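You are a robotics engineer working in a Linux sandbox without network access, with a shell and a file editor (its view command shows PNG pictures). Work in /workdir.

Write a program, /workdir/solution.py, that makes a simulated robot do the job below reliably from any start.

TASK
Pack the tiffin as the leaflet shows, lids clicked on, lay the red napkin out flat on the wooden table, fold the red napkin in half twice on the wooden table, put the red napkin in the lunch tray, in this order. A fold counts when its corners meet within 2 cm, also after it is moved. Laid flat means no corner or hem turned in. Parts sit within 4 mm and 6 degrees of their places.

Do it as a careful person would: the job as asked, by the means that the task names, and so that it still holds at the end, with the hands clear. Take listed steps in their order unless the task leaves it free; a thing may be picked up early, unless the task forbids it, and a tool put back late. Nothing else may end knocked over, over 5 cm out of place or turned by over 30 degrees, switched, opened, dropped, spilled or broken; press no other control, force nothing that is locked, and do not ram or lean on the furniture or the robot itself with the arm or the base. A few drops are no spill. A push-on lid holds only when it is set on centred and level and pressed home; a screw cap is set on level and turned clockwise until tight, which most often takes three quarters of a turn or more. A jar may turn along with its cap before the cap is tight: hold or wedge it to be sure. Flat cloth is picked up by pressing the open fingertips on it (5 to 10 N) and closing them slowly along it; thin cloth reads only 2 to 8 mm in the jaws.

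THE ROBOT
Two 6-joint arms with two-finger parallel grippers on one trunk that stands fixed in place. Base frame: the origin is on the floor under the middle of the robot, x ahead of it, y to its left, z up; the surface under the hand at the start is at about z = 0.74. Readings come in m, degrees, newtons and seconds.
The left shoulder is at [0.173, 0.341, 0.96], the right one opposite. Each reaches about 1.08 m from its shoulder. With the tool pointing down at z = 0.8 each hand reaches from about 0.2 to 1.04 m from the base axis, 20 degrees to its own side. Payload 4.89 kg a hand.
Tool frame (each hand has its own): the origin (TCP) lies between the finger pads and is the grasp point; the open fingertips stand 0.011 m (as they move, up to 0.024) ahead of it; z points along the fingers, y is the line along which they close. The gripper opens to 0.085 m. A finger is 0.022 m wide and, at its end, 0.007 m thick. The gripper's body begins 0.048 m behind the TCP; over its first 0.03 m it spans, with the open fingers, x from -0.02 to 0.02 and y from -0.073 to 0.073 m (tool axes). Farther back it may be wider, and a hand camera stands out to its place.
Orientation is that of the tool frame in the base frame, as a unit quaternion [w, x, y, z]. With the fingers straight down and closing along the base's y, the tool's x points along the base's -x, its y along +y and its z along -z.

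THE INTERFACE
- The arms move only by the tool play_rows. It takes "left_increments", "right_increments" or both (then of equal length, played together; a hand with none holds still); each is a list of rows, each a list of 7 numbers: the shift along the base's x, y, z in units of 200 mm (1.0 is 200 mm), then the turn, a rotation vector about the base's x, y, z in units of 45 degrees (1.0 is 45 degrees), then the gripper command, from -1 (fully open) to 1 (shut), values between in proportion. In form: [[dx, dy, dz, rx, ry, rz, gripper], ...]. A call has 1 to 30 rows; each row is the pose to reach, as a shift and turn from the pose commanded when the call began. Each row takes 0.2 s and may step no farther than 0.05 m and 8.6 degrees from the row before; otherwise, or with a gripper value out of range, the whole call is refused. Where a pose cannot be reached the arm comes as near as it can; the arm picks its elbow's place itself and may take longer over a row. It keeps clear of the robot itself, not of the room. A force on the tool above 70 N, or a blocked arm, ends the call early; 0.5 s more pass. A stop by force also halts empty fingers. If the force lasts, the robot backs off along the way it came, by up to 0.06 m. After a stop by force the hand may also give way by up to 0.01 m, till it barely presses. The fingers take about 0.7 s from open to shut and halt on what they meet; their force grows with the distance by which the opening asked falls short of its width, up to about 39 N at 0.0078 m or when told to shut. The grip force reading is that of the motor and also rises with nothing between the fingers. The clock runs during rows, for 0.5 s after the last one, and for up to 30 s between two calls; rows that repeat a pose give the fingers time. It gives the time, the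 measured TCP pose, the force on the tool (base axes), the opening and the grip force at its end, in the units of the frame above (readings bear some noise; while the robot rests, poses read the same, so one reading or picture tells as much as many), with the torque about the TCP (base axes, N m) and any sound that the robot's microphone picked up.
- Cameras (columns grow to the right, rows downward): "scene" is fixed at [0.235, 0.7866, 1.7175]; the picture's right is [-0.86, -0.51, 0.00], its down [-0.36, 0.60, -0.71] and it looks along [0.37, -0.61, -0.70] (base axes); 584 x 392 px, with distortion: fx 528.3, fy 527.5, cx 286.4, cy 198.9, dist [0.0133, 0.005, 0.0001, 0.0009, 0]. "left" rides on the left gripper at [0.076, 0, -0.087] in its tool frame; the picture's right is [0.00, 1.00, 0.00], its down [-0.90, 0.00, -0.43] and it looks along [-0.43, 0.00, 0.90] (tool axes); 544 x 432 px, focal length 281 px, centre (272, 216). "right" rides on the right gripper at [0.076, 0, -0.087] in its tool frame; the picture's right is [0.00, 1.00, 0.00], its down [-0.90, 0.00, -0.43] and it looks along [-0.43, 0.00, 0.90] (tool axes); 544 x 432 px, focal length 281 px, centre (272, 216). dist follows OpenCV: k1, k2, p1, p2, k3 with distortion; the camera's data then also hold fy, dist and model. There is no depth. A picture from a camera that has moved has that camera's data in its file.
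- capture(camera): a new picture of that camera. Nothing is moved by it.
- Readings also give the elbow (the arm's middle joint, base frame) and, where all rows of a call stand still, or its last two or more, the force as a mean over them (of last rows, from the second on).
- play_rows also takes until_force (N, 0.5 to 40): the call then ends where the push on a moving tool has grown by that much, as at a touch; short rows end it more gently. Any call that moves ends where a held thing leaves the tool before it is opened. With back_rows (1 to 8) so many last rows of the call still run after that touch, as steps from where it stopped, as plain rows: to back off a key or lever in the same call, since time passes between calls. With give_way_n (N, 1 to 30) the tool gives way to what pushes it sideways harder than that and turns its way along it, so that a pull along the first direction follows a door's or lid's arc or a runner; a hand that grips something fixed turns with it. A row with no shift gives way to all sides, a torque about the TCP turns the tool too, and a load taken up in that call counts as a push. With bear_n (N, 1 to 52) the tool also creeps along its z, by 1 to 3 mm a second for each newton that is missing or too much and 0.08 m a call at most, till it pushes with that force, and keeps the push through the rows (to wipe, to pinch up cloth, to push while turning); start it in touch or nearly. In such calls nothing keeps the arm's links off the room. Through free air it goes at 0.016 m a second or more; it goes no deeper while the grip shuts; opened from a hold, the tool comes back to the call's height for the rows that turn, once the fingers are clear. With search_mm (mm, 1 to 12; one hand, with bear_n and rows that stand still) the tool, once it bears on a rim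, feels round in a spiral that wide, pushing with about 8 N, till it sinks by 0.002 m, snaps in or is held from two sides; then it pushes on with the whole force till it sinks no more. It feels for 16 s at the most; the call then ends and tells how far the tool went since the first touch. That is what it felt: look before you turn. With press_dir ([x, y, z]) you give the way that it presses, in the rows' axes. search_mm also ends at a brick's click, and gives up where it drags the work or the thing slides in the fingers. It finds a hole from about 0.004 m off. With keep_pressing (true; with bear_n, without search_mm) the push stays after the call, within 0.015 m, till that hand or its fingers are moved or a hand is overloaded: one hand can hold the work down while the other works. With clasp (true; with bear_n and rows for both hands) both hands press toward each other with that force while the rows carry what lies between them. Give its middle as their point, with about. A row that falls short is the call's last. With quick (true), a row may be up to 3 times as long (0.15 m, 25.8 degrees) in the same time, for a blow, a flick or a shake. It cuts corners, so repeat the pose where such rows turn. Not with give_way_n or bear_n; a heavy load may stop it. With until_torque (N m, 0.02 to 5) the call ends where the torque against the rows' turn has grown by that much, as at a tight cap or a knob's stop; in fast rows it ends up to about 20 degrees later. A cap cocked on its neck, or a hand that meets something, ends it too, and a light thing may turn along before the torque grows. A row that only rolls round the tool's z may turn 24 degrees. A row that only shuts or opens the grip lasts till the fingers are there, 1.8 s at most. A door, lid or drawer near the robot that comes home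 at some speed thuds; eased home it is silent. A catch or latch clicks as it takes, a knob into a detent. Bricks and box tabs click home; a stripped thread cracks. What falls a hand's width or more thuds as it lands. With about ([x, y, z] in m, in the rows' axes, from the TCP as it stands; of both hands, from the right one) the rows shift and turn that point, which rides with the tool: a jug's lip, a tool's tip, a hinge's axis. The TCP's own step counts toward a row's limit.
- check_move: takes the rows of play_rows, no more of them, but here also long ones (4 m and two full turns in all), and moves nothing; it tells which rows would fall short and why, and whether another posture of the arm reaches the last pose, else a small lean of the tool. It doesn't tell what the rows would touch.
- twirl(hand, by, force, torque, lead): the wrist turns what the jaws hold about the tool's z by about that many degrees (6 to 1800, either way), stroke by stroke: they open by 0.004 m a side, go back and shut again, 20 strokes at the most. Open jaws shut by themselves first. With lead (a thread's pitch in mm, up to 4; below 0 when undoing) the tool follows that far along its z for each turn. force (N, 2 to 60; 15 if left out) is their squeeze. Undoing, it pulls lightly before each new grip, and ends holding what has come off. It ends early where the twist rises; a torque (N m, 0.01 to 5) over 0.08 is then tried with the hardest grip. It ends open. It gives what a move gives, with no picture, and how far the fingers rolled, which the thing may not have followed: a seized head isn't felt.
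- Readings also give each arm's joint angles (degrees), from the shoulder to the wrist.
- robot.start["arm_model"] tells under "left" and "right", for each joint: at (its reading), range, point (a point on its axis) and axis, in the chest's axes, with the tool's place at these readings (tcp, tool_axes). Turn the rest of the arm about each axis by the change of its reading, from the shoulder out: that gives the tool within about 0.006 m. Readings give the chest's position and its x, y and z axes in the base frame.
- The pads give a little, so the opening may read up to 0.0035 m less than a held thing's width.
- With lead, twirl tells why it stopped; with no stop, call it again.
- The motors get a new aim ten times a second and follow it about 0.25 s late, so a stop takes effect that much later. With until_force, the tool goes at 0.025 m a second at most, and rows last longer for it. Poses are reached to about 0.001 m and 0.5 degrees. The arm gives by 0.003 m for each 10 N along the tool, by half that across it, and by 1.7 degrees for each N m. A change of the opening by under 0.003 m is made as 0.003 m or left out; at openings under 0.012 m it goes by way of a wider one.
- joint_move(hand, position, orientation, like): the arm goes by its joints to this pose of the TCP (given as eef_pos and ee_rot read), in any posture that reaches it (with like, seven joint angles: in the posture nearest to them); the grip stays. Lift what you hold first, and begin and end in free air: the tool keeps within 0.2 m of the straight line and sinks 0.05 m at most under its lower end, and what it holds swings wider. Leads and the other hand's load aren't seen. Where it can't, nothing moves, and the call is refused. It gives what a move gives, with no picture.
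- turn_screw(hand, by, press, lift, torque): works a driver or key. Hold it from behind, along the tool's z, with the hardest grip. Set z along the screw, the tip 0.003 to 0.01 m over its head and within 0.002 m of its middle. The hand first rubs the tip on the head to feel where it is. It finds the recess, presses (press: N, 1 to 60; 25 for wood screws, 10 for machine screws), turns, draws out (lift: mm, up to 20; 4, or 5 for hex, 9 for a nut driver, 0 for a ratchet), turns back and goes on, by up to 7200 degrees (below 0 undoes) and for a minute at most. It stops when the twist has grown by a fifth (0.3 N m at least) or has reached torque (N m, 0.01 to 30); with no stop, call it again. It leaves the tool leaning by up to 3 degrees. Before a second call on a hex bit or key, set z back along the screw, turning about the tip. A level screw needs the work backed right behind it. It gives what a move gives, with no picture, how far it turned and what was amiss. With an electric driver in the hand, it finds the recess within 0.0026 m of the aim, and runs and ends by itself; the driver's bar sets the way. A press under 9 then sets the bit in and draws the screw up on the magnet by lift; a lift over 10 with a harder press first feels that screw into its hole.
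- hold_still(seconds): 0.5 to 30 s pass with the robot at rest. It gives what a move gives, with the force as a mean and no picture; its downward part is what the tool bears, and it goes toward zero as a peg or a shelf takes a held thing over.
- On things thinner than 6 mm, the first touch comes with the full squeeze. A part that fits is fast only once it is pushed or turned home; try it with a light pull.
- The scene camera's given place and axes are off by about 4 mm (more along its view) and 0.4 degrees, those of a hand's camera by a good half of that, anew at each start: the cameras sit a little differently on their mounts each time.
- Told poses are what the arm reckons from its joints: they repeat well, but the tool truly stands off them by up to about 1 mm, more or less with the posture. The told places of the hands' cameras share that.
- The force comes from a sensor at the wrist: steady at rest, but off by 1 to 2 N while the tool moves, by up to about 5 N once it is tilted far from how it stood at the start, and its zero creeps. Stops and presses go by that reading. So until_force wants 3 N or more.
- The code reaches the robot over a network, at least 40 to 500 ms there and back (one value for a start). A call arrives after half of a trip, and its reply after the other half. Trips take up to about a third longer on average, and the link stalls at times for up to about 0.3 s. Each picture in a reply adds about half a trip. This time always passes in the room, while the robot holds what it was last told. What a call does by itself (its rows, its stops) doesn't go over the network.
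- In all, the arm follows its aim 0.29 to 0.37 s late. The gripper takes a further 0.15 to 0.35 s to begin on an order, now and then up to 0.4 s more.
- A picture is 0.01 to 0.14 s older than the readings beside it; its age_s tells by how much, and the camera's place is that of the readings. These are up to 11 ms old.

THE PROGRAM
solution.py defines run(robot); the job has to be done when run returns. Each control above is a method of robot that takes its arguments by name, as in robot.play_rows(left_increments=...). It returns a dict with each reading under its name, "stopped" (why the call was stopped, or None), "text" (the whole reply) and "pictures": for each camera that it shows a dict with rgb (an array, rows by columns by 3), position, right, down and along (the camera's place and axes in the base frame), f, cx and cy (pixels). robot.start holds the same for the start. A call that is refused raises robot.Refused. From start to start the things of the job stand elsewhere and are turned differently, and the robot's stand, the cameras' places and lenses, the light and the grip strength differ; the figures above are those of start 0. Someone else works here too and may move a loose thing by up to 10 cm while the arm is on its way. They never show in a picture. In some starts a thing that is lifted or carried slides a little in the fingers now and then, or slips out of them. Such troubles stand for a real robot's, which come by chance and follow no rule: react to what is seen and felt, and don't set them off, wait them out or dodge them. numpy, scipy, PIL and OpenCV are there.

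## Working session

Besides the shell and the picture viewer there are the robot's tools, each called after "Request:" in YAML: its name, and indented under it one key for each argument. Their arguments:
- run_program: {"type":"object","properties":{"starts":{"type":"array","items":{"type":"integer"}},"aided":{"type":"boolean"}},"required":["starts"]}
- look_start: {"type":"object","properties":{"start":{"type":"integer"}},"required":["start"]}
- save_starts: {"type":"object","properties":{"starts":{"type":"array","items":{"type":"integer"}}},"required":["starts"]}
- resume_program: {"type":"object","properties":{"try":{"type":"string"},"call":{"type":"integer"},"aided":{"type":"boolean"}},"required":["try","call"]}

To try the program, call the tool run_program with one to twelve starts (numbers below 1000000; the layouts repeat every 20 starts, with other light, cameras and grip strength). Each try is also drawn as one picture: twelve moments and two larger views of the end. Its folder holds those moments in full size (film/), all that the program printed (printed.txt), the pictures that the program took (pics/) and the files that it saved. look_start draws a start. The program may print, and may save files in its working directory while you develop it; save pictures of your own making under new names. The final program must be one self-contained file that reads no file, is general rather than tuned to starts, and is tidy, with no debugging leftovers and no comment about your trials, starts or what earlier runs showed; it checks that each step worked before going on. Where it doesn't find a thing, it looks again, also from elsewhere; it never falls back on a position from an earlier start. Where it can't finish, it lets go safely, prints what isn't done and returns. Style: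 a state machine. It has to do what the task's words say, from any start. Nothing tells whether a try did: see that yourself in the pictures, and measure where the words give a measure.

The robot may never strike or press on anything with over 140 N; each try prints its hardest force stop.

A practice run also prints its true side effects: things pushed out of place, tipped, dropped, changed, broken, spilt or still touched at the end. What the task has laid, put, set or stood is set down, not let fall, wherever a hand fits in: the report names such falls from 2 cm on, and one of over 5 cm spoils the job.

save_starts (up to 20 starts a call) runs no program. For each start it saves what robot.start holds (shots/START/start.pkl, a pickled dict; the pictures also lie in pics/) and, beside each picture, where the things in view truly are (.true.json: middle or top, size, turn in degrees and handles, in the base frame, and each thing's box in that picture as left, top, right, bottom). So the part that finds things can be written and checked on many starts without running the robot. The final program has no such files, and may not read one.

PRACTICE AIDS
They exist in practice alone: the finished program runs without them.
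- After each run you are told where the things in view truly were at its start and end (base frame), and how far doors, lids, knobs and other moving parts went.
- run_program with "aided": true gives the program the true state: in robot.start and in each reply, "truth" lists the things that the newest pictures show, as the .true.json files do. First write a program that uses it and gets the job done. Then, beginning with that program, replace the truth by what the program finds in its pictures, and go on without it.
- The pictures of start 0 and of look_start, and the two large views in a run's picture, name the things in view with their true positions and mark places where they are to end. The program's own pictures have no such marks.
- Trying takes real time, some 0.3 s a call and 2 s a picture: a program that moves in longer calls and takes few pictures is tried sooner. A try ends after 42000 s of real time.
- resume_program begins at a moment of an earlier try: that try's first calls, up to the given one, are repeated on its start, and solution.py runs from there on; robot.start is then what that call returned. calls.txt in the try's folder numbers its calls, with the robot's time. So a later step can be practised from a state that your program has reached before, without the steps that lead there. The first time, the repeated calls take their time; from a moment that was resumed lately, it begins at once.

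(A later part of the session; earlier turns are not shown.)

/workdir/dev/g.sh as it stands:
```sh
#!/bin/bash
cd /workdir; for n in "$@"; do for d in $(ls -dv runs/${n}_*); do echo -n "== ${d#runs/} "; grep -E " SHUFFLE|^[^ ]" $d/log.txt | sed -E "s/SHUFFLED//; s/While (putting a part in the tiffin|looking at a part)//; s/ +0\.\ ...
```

Request:
run_program:
  starts: [20,21,22,23,24,25,26,27,28,29,30,32]
  aided: true

```text
start 20: the program ran to its end; ended at 388 s after 226 calls; force stops 0; side effects: none; picture: runs/098_start20/film.png
truly, at the start (base frame, m): bottom tiffin tin middle [0.676, 0.269, 0.771], turned -90.0 degrees; mini mayo tub middle [0.575, 0.343, 0.762], turned 104.0 degrees; cooling ring middle [0.681, 0.401, 0.758], turned -90.0 degrees; cutlet tin middle [0.814, 0.269, 0.773], turned -90.0 degrees; white tub lid middle [0.556, 0.26, 0.755], turned -48.0 degrees; tiffin lid middle [0.814, 0.399, 0.765], turned -90.0 degrees; red napkin middle [0.734, 0.007, 0.754], its own corners [[0.901, 0.091, 0.741], [0.894, -0.089, 0.744], [0.569, -0.078, 0.741], [0.573, 0.087, 0.742]], 40% lying open; wooden table top [0.892, 0.005, 0.74], turned -90.0 degrees; lunch tray top [0.665, -0.324, 0.744], turned -89.0 degrees; tiffin board middle [0.706, 0.333, 0.744], turned -90.0 degrees; lunch tray middle [0.665, -0.324, 0.749], turned -89.0 degrees
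truly, at the end (base frame, m): tiffin lid middle [0.629, 0.265, 0.847], turned -90.0 degrees; red napkin middle [0.734, 0.007, 0.754], its own corners [[0.901, 0.091, 0.741], [0.894, -0.089, 0.744], [0.569, -0.078, 0.741], [0.573, 0.087, 0.742]], 40% lying open; lunch tray top [0.665, -0.324, 0.744], turned -89.0 degrees; tiffin board middle [0.706, 0.333, 0.744], turned -90.0 degrees; lunch tray middle [0.665, -0.324, 0.749], turned -89.0 degrees
STOPPED FIND_TRAY

start 21: the program ran to its end; ended at 1018 s after 542 calls; force stops 0; side effects: none; picture: runs/098_start21/film.png
truly, at the start (base frame, m): bottom tiffin tin middle [0.576, 0.119, 0.771], turned -90.0 degrees; mini mayo tub middle [0.446, 0.218, 0.762], turned -34.0 degrees; cooling ring middle [0.581, 0.251, 0.758], turned -90.0 degrees; cutlet tin middle [0.714, 0.119, 0.773], turned -90.0 degrees; white tub lid middle [0.471, 0.113, 0.755], turned 20.0 degrees; tiffin lid middle [0.714, 0.249, 0.765], turned -90.0 degrees; red napkin middle [0.634, -0.143, 0.754], its own corners [[0.801, -0.059, 0.741], [0.794, -0.239, 0.744], [0.469, -0.228, 0.741], [0.473, -0.063, 0.742]], 40% lying open; wooden table top [0.792, -0.145, 0.74], turned -90.0 degrees; lunch tray top [0.591, -0.473, 0.744], turned -90.0 degrees; tiffin board middle [0.606, 0.183, 0.744], turned -90.0 degrees; lunch tray middle [0.591, -0.473, 0.749], turned -90.0 degrees
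truly, at the end (base frame, m): bottom tiffin tin middle [0.595, 0.144, 0.771], turned -90.0 degrees; cooling ring middle [0.544, 0.263, 0.758], turned -90.0 degrees; cutlet tin middle [0.686, 0.024, 0.769], turned -90.0 degrees; white tub lid middle [0.595, 0.144, 0.779], turned 18.0 degrees; tiffin lid middle [0.714, 0.249, 0.765], turned -90.0 degrees; red napkin middle [0.634, -0.143, 0.754], its own corners [[0.801, -0.059, 0.741], [0.794, -0.239, 0.744], [0.469, -0.228, 0.741], [0.473, -0.063, 0.742]], 40% lying open; lunch tray top [0.591, -0.473, 0.744], turned -90.0 degrees; tiffin board middle [0.606, 0.183, 0.744], turned -90.0 degrees; lunch tray middle [0.591, -0.473, 0.749], turned -90.0 degrees; tiffin leaflet middle [0.981, -0.025, 0.873], turned -90.0 degrees
While putting a part in the tiffin: the cooling ring has slipped
While putting a part in the tiffin: the cooling ring has slipped
While putting a part in the tiffin: the cooling ring has slipped
While putting a part in the tiffin: the cooling ring has slipped
While putting a part in the tiffin: the cooling ring has slipped
While putting a part in the tiffin: the cooling ring has slipped
While putting a part in the tiffin: the cooling ring has slipped
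While putting a part in the tiffin: the cooling ring has slipped
While putting a part in the tiffin: the cooling ring has slipped
While putting a part in the tiffin: the cooling ring has slipped
While putting a part in the tiffin: the cooling ring has slipped
While putting a part in the tiffin: the cooling ring has slipped
Not done: pack the tiffin, lay the napkin out flat, fold it once, fold it twice, put it in the tray

start 22: the program ran to its end; ended at 305 s after 179 calls; force stops 0; side effects: none; picture: runs/098_start22/film.png
truly, at the start (base frame, m): bottom tiffin tin middle [0.626, 0.169, 0.771], turned -90.0 degrees; mini mayo tub middle [0.539, 0.349, 0.762], turned -172.0 degrees; cooling ring middle [0.631, 0.301, 0.758], turned -90.0 degrees; cutlet tin middle [0.764, 0.169, 0.773], turned -90.0 degrees; white tub lid middle [0.492, 0.264, 0.755], turned -20.0 degrees; tiffin lid middle [0.764, 0.299, 0.765], turned -90.0 degrees; red napkin middle [0.684, -0.093, 0.754], its own corners [[0.851, -0.009, 0.741], [0.844, -0.188, 0.744], [0.519, -0.178, 0.741], [0.523, -0.013, 0.742]], 40% lying open; wooden table top [0.843, -0.095, 0.74], turned -90.0 degrees; lunch tray top [0.641, -0.423, 0.744], turned -90.0 degrees; tiffin board middle [0.656, 0.233, 0.744], turned -90.0 degrees; lunch tray middle [0.641, -0.423, 0.749], turned -90.0 degrees
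truly, at the end (base frame, m): bottom tiffin tin middle [0.627, 0.169, 0.771], turned -90.0 degrees; cutlet tin middle [0.626, 0.168, 0.812], turned -90.0 degrees; tiffin lid middle [0.626, 0.168, 0.847], turned -90.0 degrees; red napkin middle [0.684, -0.093, 0.754], its own corners [[0.851, -0.009, 0.741], [0.844, -0.188, 0.744], [0.519, -0.178, 0.741], [0.523, -0.013, 0.742]], 40% lying open; lunch tray top [0.641, -0.423, 0.744], turned -90.0 degrees; tiffin board middle [0.656, 0.233, 0.744], turned -90.0 degrees; lunch tray middle [0.641, -0.423, 0.749], turned -90.0 degrees; tiffin leaflet middle [1.031, 0.025, 0.873], turned -90.0 degrees
STOPPED FIND_TRAY

start 23: the program ran to its end; ended at 423 s after 235 calls; force stops 0; side effects: none; picture: runs/098_start23/film.png
truly, at the start (base frame, m): bottom tiffin tin middle [0.576, 0.169, 0.771], turned -90.0 degrees; mini mayo tub middle [0.46, 0.103, 0.76], turned 32.0 degrees; cooling ring middle [0.581, 0.301, 0.758], turned -90.0 degrees; cutlet tin middle [0.714, 0.169, 0.773], turned -90.0 degrees; white tub lid middle [0.443, 0.223, 0.755], turned 40.0 degrees; tiffin lid middle [0.714, 0.299, 0.765], turned -90.0 degrees; red napkin middle [0.634, -0.093, 0.754], its own corners [[0.801, -0.009, 0.741], [0.794, -0.189, 0.744], [0.469, -0.178, 0.741], [0.473, -0.013, 0.742]], 40% lying open; wooden table top [0.792, -0.095, 0.74], turned -90.0 degrees; lunch tray top [0.591, -0.423, 0.744], turned -90.0 degrees; tiffin board middle [0.606, 0.233, 0.744], turned -90.0 degrees; lunch tray middle [0.591, -0.423, 0.749], turned -90.0 degrees; tiffin leaflet middle [0.981, 0.025, 0.873], turned -90.0 degrees
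truly, at the end (base frame, m): bottom tiffin tin middle [0.517, 0.188, 0.771], turned -89.0 degrees; cutlet tin middle [0.518, 0.187, 0.812], turned -90.0 degrees; tiffin lid middle [0.518, 0.187, 0.847], turned -90.0 degrees; red napkin middle [0.634, -0.093, 0.754], its own corners [[0.801, -0.009, 0.741], [0.794, -0.189, 0.744], [0.469, -0.178, 0.741], [0.473, -0.013, 0.742]], 40% lying open; wooden table top [0.792, -0.095, 0.74], turned -90.0 degrees; lunch tray top [0.591, -0.423, 0.744], turned -90.0 degrees; tiffin board middle [0.607, 0.233, 0.744], turned -90.0 degrees; lunch tray middle [0.591, -0.423, 0.749], turned -90.0 degrees
STOPPED FIND_TRAY

start 24: the program ran to its end; ended at 576 s after 272 calls; force stops 0; side effects: none; picture: runs/098_start24/film.png
truly, at the start (base frame, m): bottom tiffin tin middle [0.724, 0.169, 0.771], turned -91.0 degrees; mini mayo tub middle [0.609, 0.326, 0.762], turned 130.0 degrees; cooling ring middle [0.731, 0.301, 0.758], turned -91.0 degrees; cutlet tin middle [0.862, 0.166, 0.773], turned -91.0 degrees; white tub lid middle [0.597, 0.098, 0.751], turned -172.0 degrees; tiffin lid middle [0.864, 0.296, 0.765], turned -91.0 degrees; red napkin middle [0.784, -0.093, 0.754], its own corners [[0.951, -0.009, 0.741], [0.944, -0.188, 0.744], [0.619, -0.178, 0.741], [0.623, -0.013, 0.742]], 40% lying open; wooden table top [0.943, -0.095, 0.74], turned -90.0 degrees; lunch tray top [0.741, -0.423, 0.744], turned -90.0 degrees; lunch tray middle [0.741, -0.423, 0.749], turned -90.0 degrees
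truly, at the end (base frame, m): bottom tiffin tin middle [0.735, 0.158, 0.771], turned -91.0 degrees; cutlet tin middle [0.734, 0.158, 0.812], turned -92.0 degrees; tiffin lid middle [0.734, 0.158, 0.847], turned -90.0 degrees; red napkin middle [0.784, -0.093, 0.754], its own corners [[0.951, -0.009, 0.741], [0.944, -0.188, 0.744], [0.619, -0.178, 0.741], [0.623, -0.013, 0.742]], 40% lying open; lunch tray top [0.741, -0.423, 0.744], turned -90.0 degrees; tiffin board middle [0.755, 0.232, 0.744], turned -91.0 degrees; lunch tray middle [0.741, -0.423, 0.749], turned -90.0 degrees; tiffin leaflet middle [1.131, 0.025, 0.873], turned -90.0 degrees
STOPPED FIND_TRAY

start 25: the program ran to its end; ended at 395 s after 244 calls; force stops 0; side effects: none; picture: runs/098_start25/film.png
truly, at the start (base frame, m): bottom tiffin tin middle [0.726, 0.277, 0.771], turned -90.0 degrees; mini mayo tub middle [0.581, 0.424, 0.759], turned 161.0 degrees; cooling ring middle [0.731, 0.409, 0.758], turned -90.0 degrees; cutlet tin middle [0.864, 0.277, 0.773], turned -90.0 degrees; white tub lid middle [0.592, 0.307, 0.755], turned -14.0 degrees; tiffin lid middle [0.864, 0.407, 0.765], turned -90.0 degrees; red napkin middle [0.784, 0.007, 0.754], its own corners [[0.951, 0.091, 0.741], [0.944, -0.089, 0.744], [0.619, -0.078, 0.741], [0.623, 0.087, 0.742]], 40% lying open; wooden table top [0.942, 0.005, 0.74], turned -90.0 degrees; lunch tray middle [0.741, -0.323, 0.749], turned -90.0 degrees; tiffin board middle [0.756, 0.341, 0.744], turned -90.0 degrees
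truly, at the end (base frame, m): bottom tiffin tin middle [0.727, 0.277, 0.771], turned -90.0 degrees; cutlet tin middle [0.727, 0.277, 0.812], turned -90.0 degrees; tiffin lid middle [0.727, 0.277, 0.847], turned -90.0 degrees; red napkin middle [0.784, 0.007, 0.754], its own corners [[0.951, 0.091, 0.741], [0.944, -0.089, 0.744], [0.619, -0.078, 0.741], [0.623, 0.087, 0.742]], 40% lying open; wooden table top [0.942, 0.005, 0.74], turned -90.0 degrees; lunch tray top [0.741, -0.323, 0.744], turned -90.0 degrees; tiffin board middle [0.756, 0.341, 0.744], turned -90.0 degrees; lunch tray middle [0.741, -0.323, 0.749], turned -90.0 degrees; tiffin leaflet middle [1.131, 0.125, 0.873], turned -90.0 degrees
While putting a part in the tiffin: the cooling ring is not between the fingers
STOPPED FIND_TRAY

start 26: the program ran to its end; ended at 364 s after 194 calls; force stops 0; side effects: none; picture: runs/098_start26/film.png
truly, at the start (base frame, m): bottom tiffin tin middle [0.626, 0.219, 0.771], turned -90.0 degrees; mini mayo tub middle [0.507, 0.302, 0.762], turned -4.0 degrees; cooling ring middle [0.631, 0.351, 0.758], turned -90.0 degrees; cutlet tin middle [0.764, 0.219, 0.773], turned -90.0 degrees; white tub lid middle [0.507, 0.149, 0.752], turned -59.0 degrees; tiffin lid middle [0.764, 0.349, 0.765], turned -90.0 degrees; red napkin middle [0.684, -0.043, 0.754], its own corners [[0.851, 0.041, 0.741], [0.844, -0.138, 0.744], [0.519, -0.128, 0.741], [0.523, 0.037, 0.742]], 40% lying open; wooden table top [0.843, -0.045, 0.74], turned -90.0 degrees; lunch tray top [0.641, -0.373, 0.744], turned -90.0 degrees; tiffin board middle [0.656, 0.283, 0.744], turned -90.0 degrees; lunch tray middle [0.641, -0.373, 0.749], turned -90.0 degrees
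truly, at the end (base frame, m): bottom tiffin tin middle [0.627, 0.219, 0.771], turned -90.0 degrees; cutlet tin middle [0.627, 0.219, 0.812], turned -91.0 degrees; tiffin lid middle [0.627, 0.219, 0.847], turned -90.0 degrees; red napkin middle [0.684, -0.043, 0.754], its own corners [[0.851, 0.041, 0.741], [0.844, -0.138, 0.744], [0.519, -0.128, 0.741], [0.523, 0.037, 0.742]], 40% lying open; lunch tray top [0.641, -0.373, 0.744], turned -90.0 degrees; tiffin board middle [0.656, 0.283, 0.744], turned -90.0 degrees; lunch tray middle [0.641, -0.373, 0.749], turned -90.0 degrees; tiffin leaflet middle [1.031, 0.075, 0.873], turned -90.0 degrees
STOPPED FIND_TRAY

start 27: the program ran to its end; ended at 352 s after 196 calls; force stops 0; side effects: none; picture: runs/098_start27/film.png
truly, at the start (base frame, m): bottom tiffin tin middle [0.623, 0.177, 0.771], turned -90.0 degrees; mini mayo tub middle [0.519, 0.22, 0.762], turned -166.0 degrees; cooling ring middle [0.628, 0.309, 0.758], turned -90.0 degrees; cutlet tin middle [0.761, 0.177, 0.773], turned -90.0 degrees; white tub lid middle [0.524, 0.099, 0.751], turned 71.0 degrees; tiffin lid middle [0.761, 0.307, 0.765], turned -90.0 degrees; red napkin middle [0.684, -0.093, 0.754], its own corners [[0.851, -0.009, 0.741], [0.844, -0.188, 0.744], [0.519, -0.178, 0.741], [0.523, -0.013, 0.742]], 40% lying open; wooden table top [0.843, -0.095, 0.74], turned -90.0 degrees; lunch tray top [0.619, -0.427, 0.744], turned -92.0 degrees; lunch tray middle [0.619, -0.427, 0.749], turned -92.0 degrees; tiffin board middle [0.653, 0.241, 0.744], turned -90.0 degrees
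truly, at the end (base frame, m): bottom tiffin tin middle [0.624, 0.177, 0.771], turned -90.0 degrees; cutlet tin middle [0.624, 0.176, 0.812], turned -89.0 degrees; tiffin lid middle [0.624, 0.176, 0.847], turned -90.0 degrees; red napkin middle [0.684, -0.093, 0.754], its own corners [[0.851, -0.009, 0.741], [0.844, -0.188, 0.744], [0.519, -0.178, 0.741], [0.523, -0.013, 0.742]], 40% lying open; wooden table top [0.843, -0.095, 0.74], turned -90.0 degrees; lunch tray top [0.619, -0.427, 0.744], turned -92.0 degrees; tiffin board middle [0.653, 0.241, 0.744], turned -90.0 degrees; lunch tray middle [0.619, -0.427, 0.749], turned -92.0 degrees; tiffin leaflet middle [1.031, 0.025, 0.873], turned -90.0 degrees
While looking at a part: the pictures of the tub lid do not agree
STOPPED FIND_TRAY

start 28: the program ran to its end; ended at 408 s after 210 calls; force stops 0; side effects: none; picture: runs/098_start28/film.png
truly, at the start (base frame, m): bottom tiffin tin middle [0.626, 0.169, 0.771], turned -90.0 degrees; mini mayo tub middle [0.48, 0.306, 0.759], turned 49.0 degrees; cooling ring middle [0.631, 0.301, 0.758], turned -90.0 degrees; cutlet tin middle [0.764, 0.169, 0.773], turned -90.0 degrees; white tub lid middle [0.511, 0.089, 0.751], turned 173.0 degrees; tiffin lid middle [0.764, 0.299, 0.765], turned -90.0 degrees; red napkin middle [0.684, -0.093, 0.754], its own corners [[0.851, -0.009, 0.741], [0.844, -0.189, 0.744], [0.519, -0.178, 0.741], [0.523, -0.013, 0.742]], 40% lying open; wooden table top [0.842, -0.095, 0.74], turned -90.0 degrees; lunch tray top [0.641, -0.423, 0.744], turned -90.0 degrees; lunch tray middle [0.641, -0.423, 0.749], turned -90.0 degrees; tiffin board middle [0.656, 0.233, 0.744], turned -90.0 degrees
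truly, at the end (base frame, m): bottom tiffin tin middle [0.617, 0.155, 0.771], turned -90.0 degrees; cutlet tin middle [0.617, 0.155, 0.812], turned -89.0 degrees; tiffin lid middle [0.617, 0.155, 0.847], turned -90.0 degrees; red napkin middle [0.684, -0.093, 0.754], its own corners [[0.851, -0.009, 0.741], [0.844, -0.189, 0.744], [0.519, -0.178, 0.741], [0.523, -0.013, 0.742]], 40% lying open; wooden table top [0.842, -0.095, 0.74], turned -90.0 degrees; lunch tray top [0.641, -0.423, 0.744], turned -90.0 degrees; tiffin board middle [0.656, 0.233, 0.744], turned -90.0 degrees; lunch tray middle [0.641, -0.423, 0.749], turned -90.0 degrees; tiffin leaflet middle [1.031, 0.025, 0.873], turned -90.0 degrees
STOPPED FIND_TRAY

start 29: the program ran to its end; ended at 392 s after 208 calls; force stops 0; side effects: none; picture: runs/098_start29/film.png
truly, at the start (base frame, m): bottom tiffin tin middle [0.526, 0.319, 0.771], turned -90.0 degrees; mini mayo tub middle [0.425, 0.401, 0.762], turned -75.0 degrees; cooling ring middle [0.531, 0.451, 0.758], turned -90.0 degrees; cutlet tin middle [0.664, 0.319, 0.773], turned -90.0 degrees; white tub lid middle [0.389, 0.257, 0.751], turned -57.0 degrees; tiffin lid middle [0.664, 0.449, 0.765], turned -90.0 degrees; red napkin middle [0.584, 0.057, 0.754], its own corners [[0.751, 0.141, 0.741], [0.744, -0.039, 0.744], [0.419, -0.028, 0.741], [0.423, 0.137, 0.742]], 40% lying open; wooden table top [0.742, 0.055, 0.74], turned -90.0 degrees; lunch tray top [0.541, -0.273, 0.744], turned -90.0 degrees; tiffin board middle [0.556, 0.383, 0.744], turned -90.0 degrees; lunch tray middle [0.541, -0.273, 0.749], turned -90.0 degrees; tiffin leaflet middle [0.931, 0.175, 0.873], turned -90.0 degrees
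truly, at the end (base frame, m): bottom tiffin tin middle [0.521, 0.327, 0.771], turned -90.0 degrees; cutlet tin middle [0.521, 0.327, 0.812], turned -90.0 degrees; tiffin lid middle [0.521, 0.327, 0.847], turned -90.0 degrees; red napkin middle [0.584, 0.057, 0.754], its own corners [[0.751, 0.141, 0.741], [0.744, -0.039, 0.744], [0.419, -0.028, 0.741], [0.423, 0.137, 0.742]], 40% lying open; wooden table top [0.742, 0.055, 0.74], turned -90.0 degrees; lunch tray top [0.541, -0.273, 0.744], turned -90.0 degrees; tiffin board middle [0.556, 0.383, 0.744], turned -90.0 degrees; lunch tray middle [0.541, -0.273, 0.749], turned -90.0 degrees; tiffin leaflet middle [0.931, 0.175, 0.873], turned -90.0 degrees
STOPPED FIND_TRAY

start 30: the program ran to its end; ended at 494 s after 297 calls; force stops 0; side effects: none; picture: runs/098_start30/film.png
truly, at the start (base frame, m): bottom tiffin tin middle [0.607, 0.177, 0.768], turned 86.0 degrees; mini mayo tub middle [0.529, 0.448, 0.76], turned 50.0 degrees; cooling ring middle [0.679, 0.405, 0.758], turned -89.0 degrees; cutlet tin middle [0.813, 0.274, 0.773], turned -89.0 degrees; white tub lid middle [0.575, 0.286, 0.755], turned -89.0 degrees; tiffin lid middle [0.812, 0.404, 0.765], turned -89.0 degrees; red napkin middle [0.734, 0.007, 0.754], its own corners [[0.901, 0.091, 0.741], [0.894, -0.088, 0.744], [0.569, -0.078, 0.741], [0.573, 0.087, 0.742]], 40% lying open; wooden table top [0.892, 0.005, 0.74], turned -90.0 degrees; lunch tray top [0.691, -0.323, 0.744], turned -90.0 degrees; lunch tray middle [0.691, -0.323, 0.749], turned -90.0 degrees; tiffin board middle [0.705, 0.337, 0.744], turned -89.0 degrees
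truly, at the end (base frame, m): bottom tiffin tin middle [0.687, 0.279, 0.771], turned 88.0 degrees; tiffin lid middle [0.687, 0.279, 0.847], turned -87.0 degrees; red napkin middle [0.734, 0.007, 0.754], its own corners [[0.901, 0.091, 0.741], [0.894, -0.088, 0.744], [0.569, -0.078, 0.741], [0.573, 0.087, 0.742]], 40% lying open; lunch tray top [0.691, -0.323, 0.744], turned -90.0 degrees; tiffin board middle [0.705, 0.337, 0.744], turned -89.0 degrees; lunch tray middle [0.691, -0.323, 0.749], turned -90.0 degrees; tiffin leaflet middle [1.081, 0.125, 0.873], turned -90.0 degrees
While putting a part in the tiffin: the tiffin lid slipped out of the fingers
While putting a part in the tiffin: the tiffin lid slipped out of the fingers
STOPPED FIND_TRAY

start 32: the program ran to its end; ended at 352 s after 213 calls; force stops 0; side effects: none; picture: runs/098_start32/film.png
truly, at the start (base frame, m): bottom tiffin tin middle [0.626, 0.319, 0.771], turned -90.0 degrees; mini mayo tub middle [0.482, 0.408, 0.76], turned -43.0 degrees; cooling ring middle [0.631, 0.451, 0.758], turned -90.0 degrees; cutlet tin middle [0.764, 0.319, 0.773], turned -90.0 degrees; white tub lid middle [0.526, 0.333, 0.755], turned -90.0 degrees; tiffin lid middle [0.764, 0.449, 0.765], turned -90.0 degrees; red napkin middle [0.684, 0.057, 0.754], its own corners [[0.851, 0.141, 0.741], [0.844, -0.039, 0.744], [0.519, -0.028, 0.741], [0.523, 0.137, 0.742]], 40% lying open; wooden table top [0.842, 0.055, 0.74], turned -90.0 degrees; lunch tray top [0.641, -0.273, 0.744], turned -90.0 degrees; lunch tray middle [0.641, -0.273, 0.749], turned -90.0 degrees; tiffin board middle [0.656, 0.383, 0.744], turned -90.0 degrees
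truly, at the end (base frame, m): bottom tiffin tin middle [0.627, 0.319, 0.771], turned -90.0 degrees; cutlet tin middle [0.626, 0.319, 0.812], turned -90.0 degrees; tiffin lid middle [0.626, 0.319, 0.847], turned -90.0 degrees; red napkin middle [0.684, 0.057, 0.754], its own corners [[0.851, 0.141, 0.741], [0.844, -0.039, 0.744], [0.519, -0.028, 0.741], [0.523, 0.137, 0.742]], 40% lying open; wooden table top [0.842, 0.055, 0.74], turned -90.0 degrees; lunch tray top [0.641, -0.273, 0.744], turned -90.0 degrees; tiffin board middle [0.656, 0.383, 0.744], turned -90.0 degrees; lunch tray middle [0.641, -0.273, 0.749], turned -90.0 degrees; tiffin leaflet middle [1.031, 0.175, 0.873], turned -90.0 degrees
STOPPED FIND_TRAY
```

```bash
cd /workdir && dev/g.sh 098; grep -nE "hold .*ring|measure cooling|follow .*ring|  pic|mount" runs/098_start21/log.txt | sed -n '1,400p' | grep -B1 -E "ring|mount" | cut -c1-200 | head -70
```

```text
== 098_start20  bottom tin [ -1. -111.]; cooling ring [-19. 39.]; mayo tub [-157. 113.]; tub lid [-148. -2.];STOPPED FIND_TRAY;

== 098_start21  SHUFFLE TROUBLE the bottom tin is not between the fingers; cooling ring [-60. 75.]; cutlet tin [ 82. -159.]; mayo tub [-159. 124.]; tub lid [-165. 7.];: the cooling ring has slipped;: the cooling ring has slipped;: the cooling ring has slipped;: the cooling ring has slipped;: the cooling ring has slipped;: the cooling ring has slipped;: the cooling ring has slipped;: the cooling ring has slipped;: the cooling ring has slipped;: the cooling ring has slipped;: the cooling ring has slipped;: the cooling ring has slipped;Not done: pack the tiffin, lay the napkin out flat, fold it once, fold it twice, put it in the tray;
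 mayo tub truetilt 18; tub lid truetilt 16;
== 098_start22  mayo tub [-122. 86.]; tub lid [-145. -93.];STOPPED FIND_TRAY;

== 098_start23  bottom tin [ 2. -81.]; cutlet tin [158. -68.]; mayo tub [-105. -124.]; tub lid [-146. 65.];STOPPED FIND_TRAY;

== 098_start24  bottom tin [ -9. -161.]; SHUFFLE TROUBLE the tiffin lid is not between the fingers; mayo tub [-174. 34.]; tub lid [-166. -124.];STOPPED FIND_TRAY;
 bottom tin truetilt 5; mayo tub truetilt 14; tub lid truetilt 10;
== 098_start25  mayo tub [-109. -135.]; tub lid [-175. 13.];: the cooling ring is not between the fingers;STOPPED FIND_TRAY;
 mayo tub truetilt 14; tub lid truetilt 11;
== 098_start26  cutlet tin [ 107. -105.]; mayo tub [-126. 30.]; tub lid [-119. 94.];STOPPED FIND_TRAY;

== 098_start27  mayo tub [-136. -21.]; tub lid [-128. -152.];: the pictures of the tub lid do not agree;STOPPED FIND_TRAY;

== 098_start28  bottom tin [-37. -74.]; SHUFFLE TROUBLE the cutlet tin slipped out of the fingers; mayo tub [-142. -73.]; tub lid [-128. 107.];STOPPED FIND_TRAY;

== 098_start29  bottom tin [ -70. -122.]; mayo tub [-125. 42.]; tub lid [-136. -35.];STOPPED FIND_TRAY;
 bottom tin truetilt 9;
== 098_start30  bottom tin [ -6. -99.]; tiffin lid [166. 65.]; mayo tub [-152. -138.]; tub lid [-109. -5.];: the tiffin lid slipped out of the fingers;: the tiffin lid slipped out of the fingers;STOPPED FIND_TRAY;
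 tiffin lid truetilt 10; cutlet tin truetilt 0;
== 098_start32  tiffin lid [104. 56.]; mayo tub [-129. -136.]; tub lid [-130. 77.];STOPPED FIND_TRAY;
 mayo tub truetilt 17;
11:  pic 5 left
12:  mount [-1.8  1.7 -0.5 -0.7 -0.4 -0.1] cutlet tin [713.5 118.  798. ] tilt 0.4 share 0.72 ERR [-0.3 -1.1 -0. ] truetilt 0
--
28:  pic 10 left
29:  measure cooling ring [580.5 250.5 766.9] tilt 0.4 share 0.87 ERR [-0.5 -0.6  0.4] truetilt 0
33:  pic 11 left
34:  follow [-0.4  0.4 -0.7] cooling ring [580.  250.8 766.3] tilt 0.3 share 0.86 ERR [-0.9 -0.2 -0.2] truetilt 0
--
118:  pic 29 left
119:  mount [-1.8  3.5 -3.8  0.1 -0.2  0. ] cutlet tin [685.5  20.9 797.9] tilt 5.4 share 0.75 ERR [-0.4 -0.7  4. ] truetilt 6
--
242:  pic 55 left
243:  measure cooling ring [543.8 260.4 770.7] tilt 0.2 share 0.90 ERR [-0.2 -0.6  4.2] truetilt 0
248:  pic 56 left
249:  follow [-0.3  0.2 -0.1] cooling ring [543.5 260.6 770.6] tilt 0.4 share 0.97 ERR [-0.4 -0.4  4.1] truetilt 0
253:  pic 57 left
254:  hold [-11.4  -3.    0. ] cooling ring [582.2 140.1 831.4] tilt 0.2 share 0.07 ERR [  38.1 -120.9   64.9] truetilt 0
--
283:  pic 67 left
284:  measure cooling ring [543.7 260.5 770.5] tilt 0.6 share 0.97 ERR [-0.3 -0.5  4. ] truetilt 0
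289:  pic 68 left
290:  follow [-0.3  0.3 -0.1] cooling ring [543.4 260.8 770.4] tilt 0.4 share 0.97 ERR [-0.6 -0.2  3.9] truetilt 0
294:  pic 69 left
295:  hold [ 0.6 -3.4 -0.4] cooling ring [595.2 139.8 831. ] tilt 0.3 share 0.08 ERR [  51.1 -121.2   64.5] truetilt 0
--
324:  pic 79 left
325:  measure cooling ring [544.2 260.6 770.5] tilt 0.3 share 0.87 ERR [ 0.2 -0.5  4. ] truetilt 0
330:  pic 80 left
331:  follow [-0.5  0.3 -0.1] cooling ring [543.6 260.8 770.3] tilt 0.4 share 0.97 ERR [-0.3 -0.2  3.8] truetilt 0
335:  pic 81 left
336:  hold [ 0.8 -2.2 -0. ] cooling ring [595.5 140.9 831.7] tilt 0.1 share 0.05 ERR [  51.4 -120.1   65.2] truetilt 0
--
365:  pic 91 left
366:  measure cooling ring [543.8 260.7 770.6] tilt 0.3 share 0.88 ERR [-0.1 -0.3  4.1] truetilt 0
371:  pic 92 left
372:  follow [-0.1  0.4 -0.1] cooling ring [543.7 261.1 770.5] tilt 0.4 share 0.97 ERR [-0.2  0.1  4. ] truetilt 0
376:  pic 93 left
377:  hold [-0.6 -2.1  0. ] cooling ring [593.9 140.7 831.6] tilt 0.2 share 0.05 ERR [  49.9 -121.3   65.1] truetilt 0
--
406:  pic 103 left
407:  measure cooling ring [544.  260.7 770.4] tilt 0.7 share 0.97 ERR [ 0.1 -1.2  3.9] truetilt 0
412:  pic 104 left
413:  follow [-0.5  0.4  0.3] cooling ring [543.5 261.2 770.6] tilt 0.4 share 0.97 ERR [-0.4 -0.9  4.1] truetilt 0
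417:  pic 105 left
418:  hold [-3.9 -2.2 -0.2] cooling ring [590.5 140.9 831.2] tilt 0.3 share 0.05 ERR [  46.5 -121.1   64.7] truetilt 0
--
447:  pic 115 left
448:  measure cooling ring [543.8 260.8 770.6] tilt 0.4 share 0.90 ERR [-0.2 -1.2  4.1] truetilt 0
453:  pic 116 left
454:  follow [-0.3  0.3  0.1] cooling ring [543.5 261.1 770.6] tilt 0.3 share 0.97 ERR [-0.4 -0.9  4.1] truetilt 0
458:  pic 117 left
459:  hold [0. 0. 0.] cooling ring [594.4 142.5 831.3] tilt 0.3 share 0.00 ERR [  50.4 -119.5   64.8] truetilt 0
--
488:  pic 127 left
489:  measure cooling ring [544.1 261.3 770.6] tilt 0.3 share 0.87 ERR [ 0.1 -0.6  4.1] truetilt 0
494:  pic 128 left
495:  follow [-0.6  0.4 -0.1] cooling ring [543.4 261.7 770.5] tilt 0.4 share 0.97 ERR [-0.5 -0.3  4. ] truetilt 0
499:  pic 129 left
500:  hold [-12.3  -2.7   0. ] cooling ring [581.8 140.5 831.1] tilt 0.5 share 0.07 ERR [  36.7 -121.5   64.6] truetilt 0
--
529:  pic 139 left
530:  measure cooling ring [544.5 261.6 770.2] tilt 0.7 share 0.98 ERR [-0.4 -0.4  3.7] truetilt 0
535:  pic 140 left
536:  follow [-0.7  0.4  0.1] cooling ring [543.8 262.  770.3] tilt 0.4 share 0.97 ERR [-1.1  0.   3.8] truetilt 0
540:  pic 141 left
541:  hold [-0.4 -2.9 -0. ] cooling ring [594.3 140.7 831.3] tilt 0.4 share 0.05 ERR [  49.3 -122.2   64.8] truetilt 0
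--
570:  pic 151 left
571:  measure cooling ring [544.5 262.1 770.4] tilt 0.4 share 0.92 ERR [-0.4 -0.9  3.9] truetilt 0
576:  pic 152 left
```

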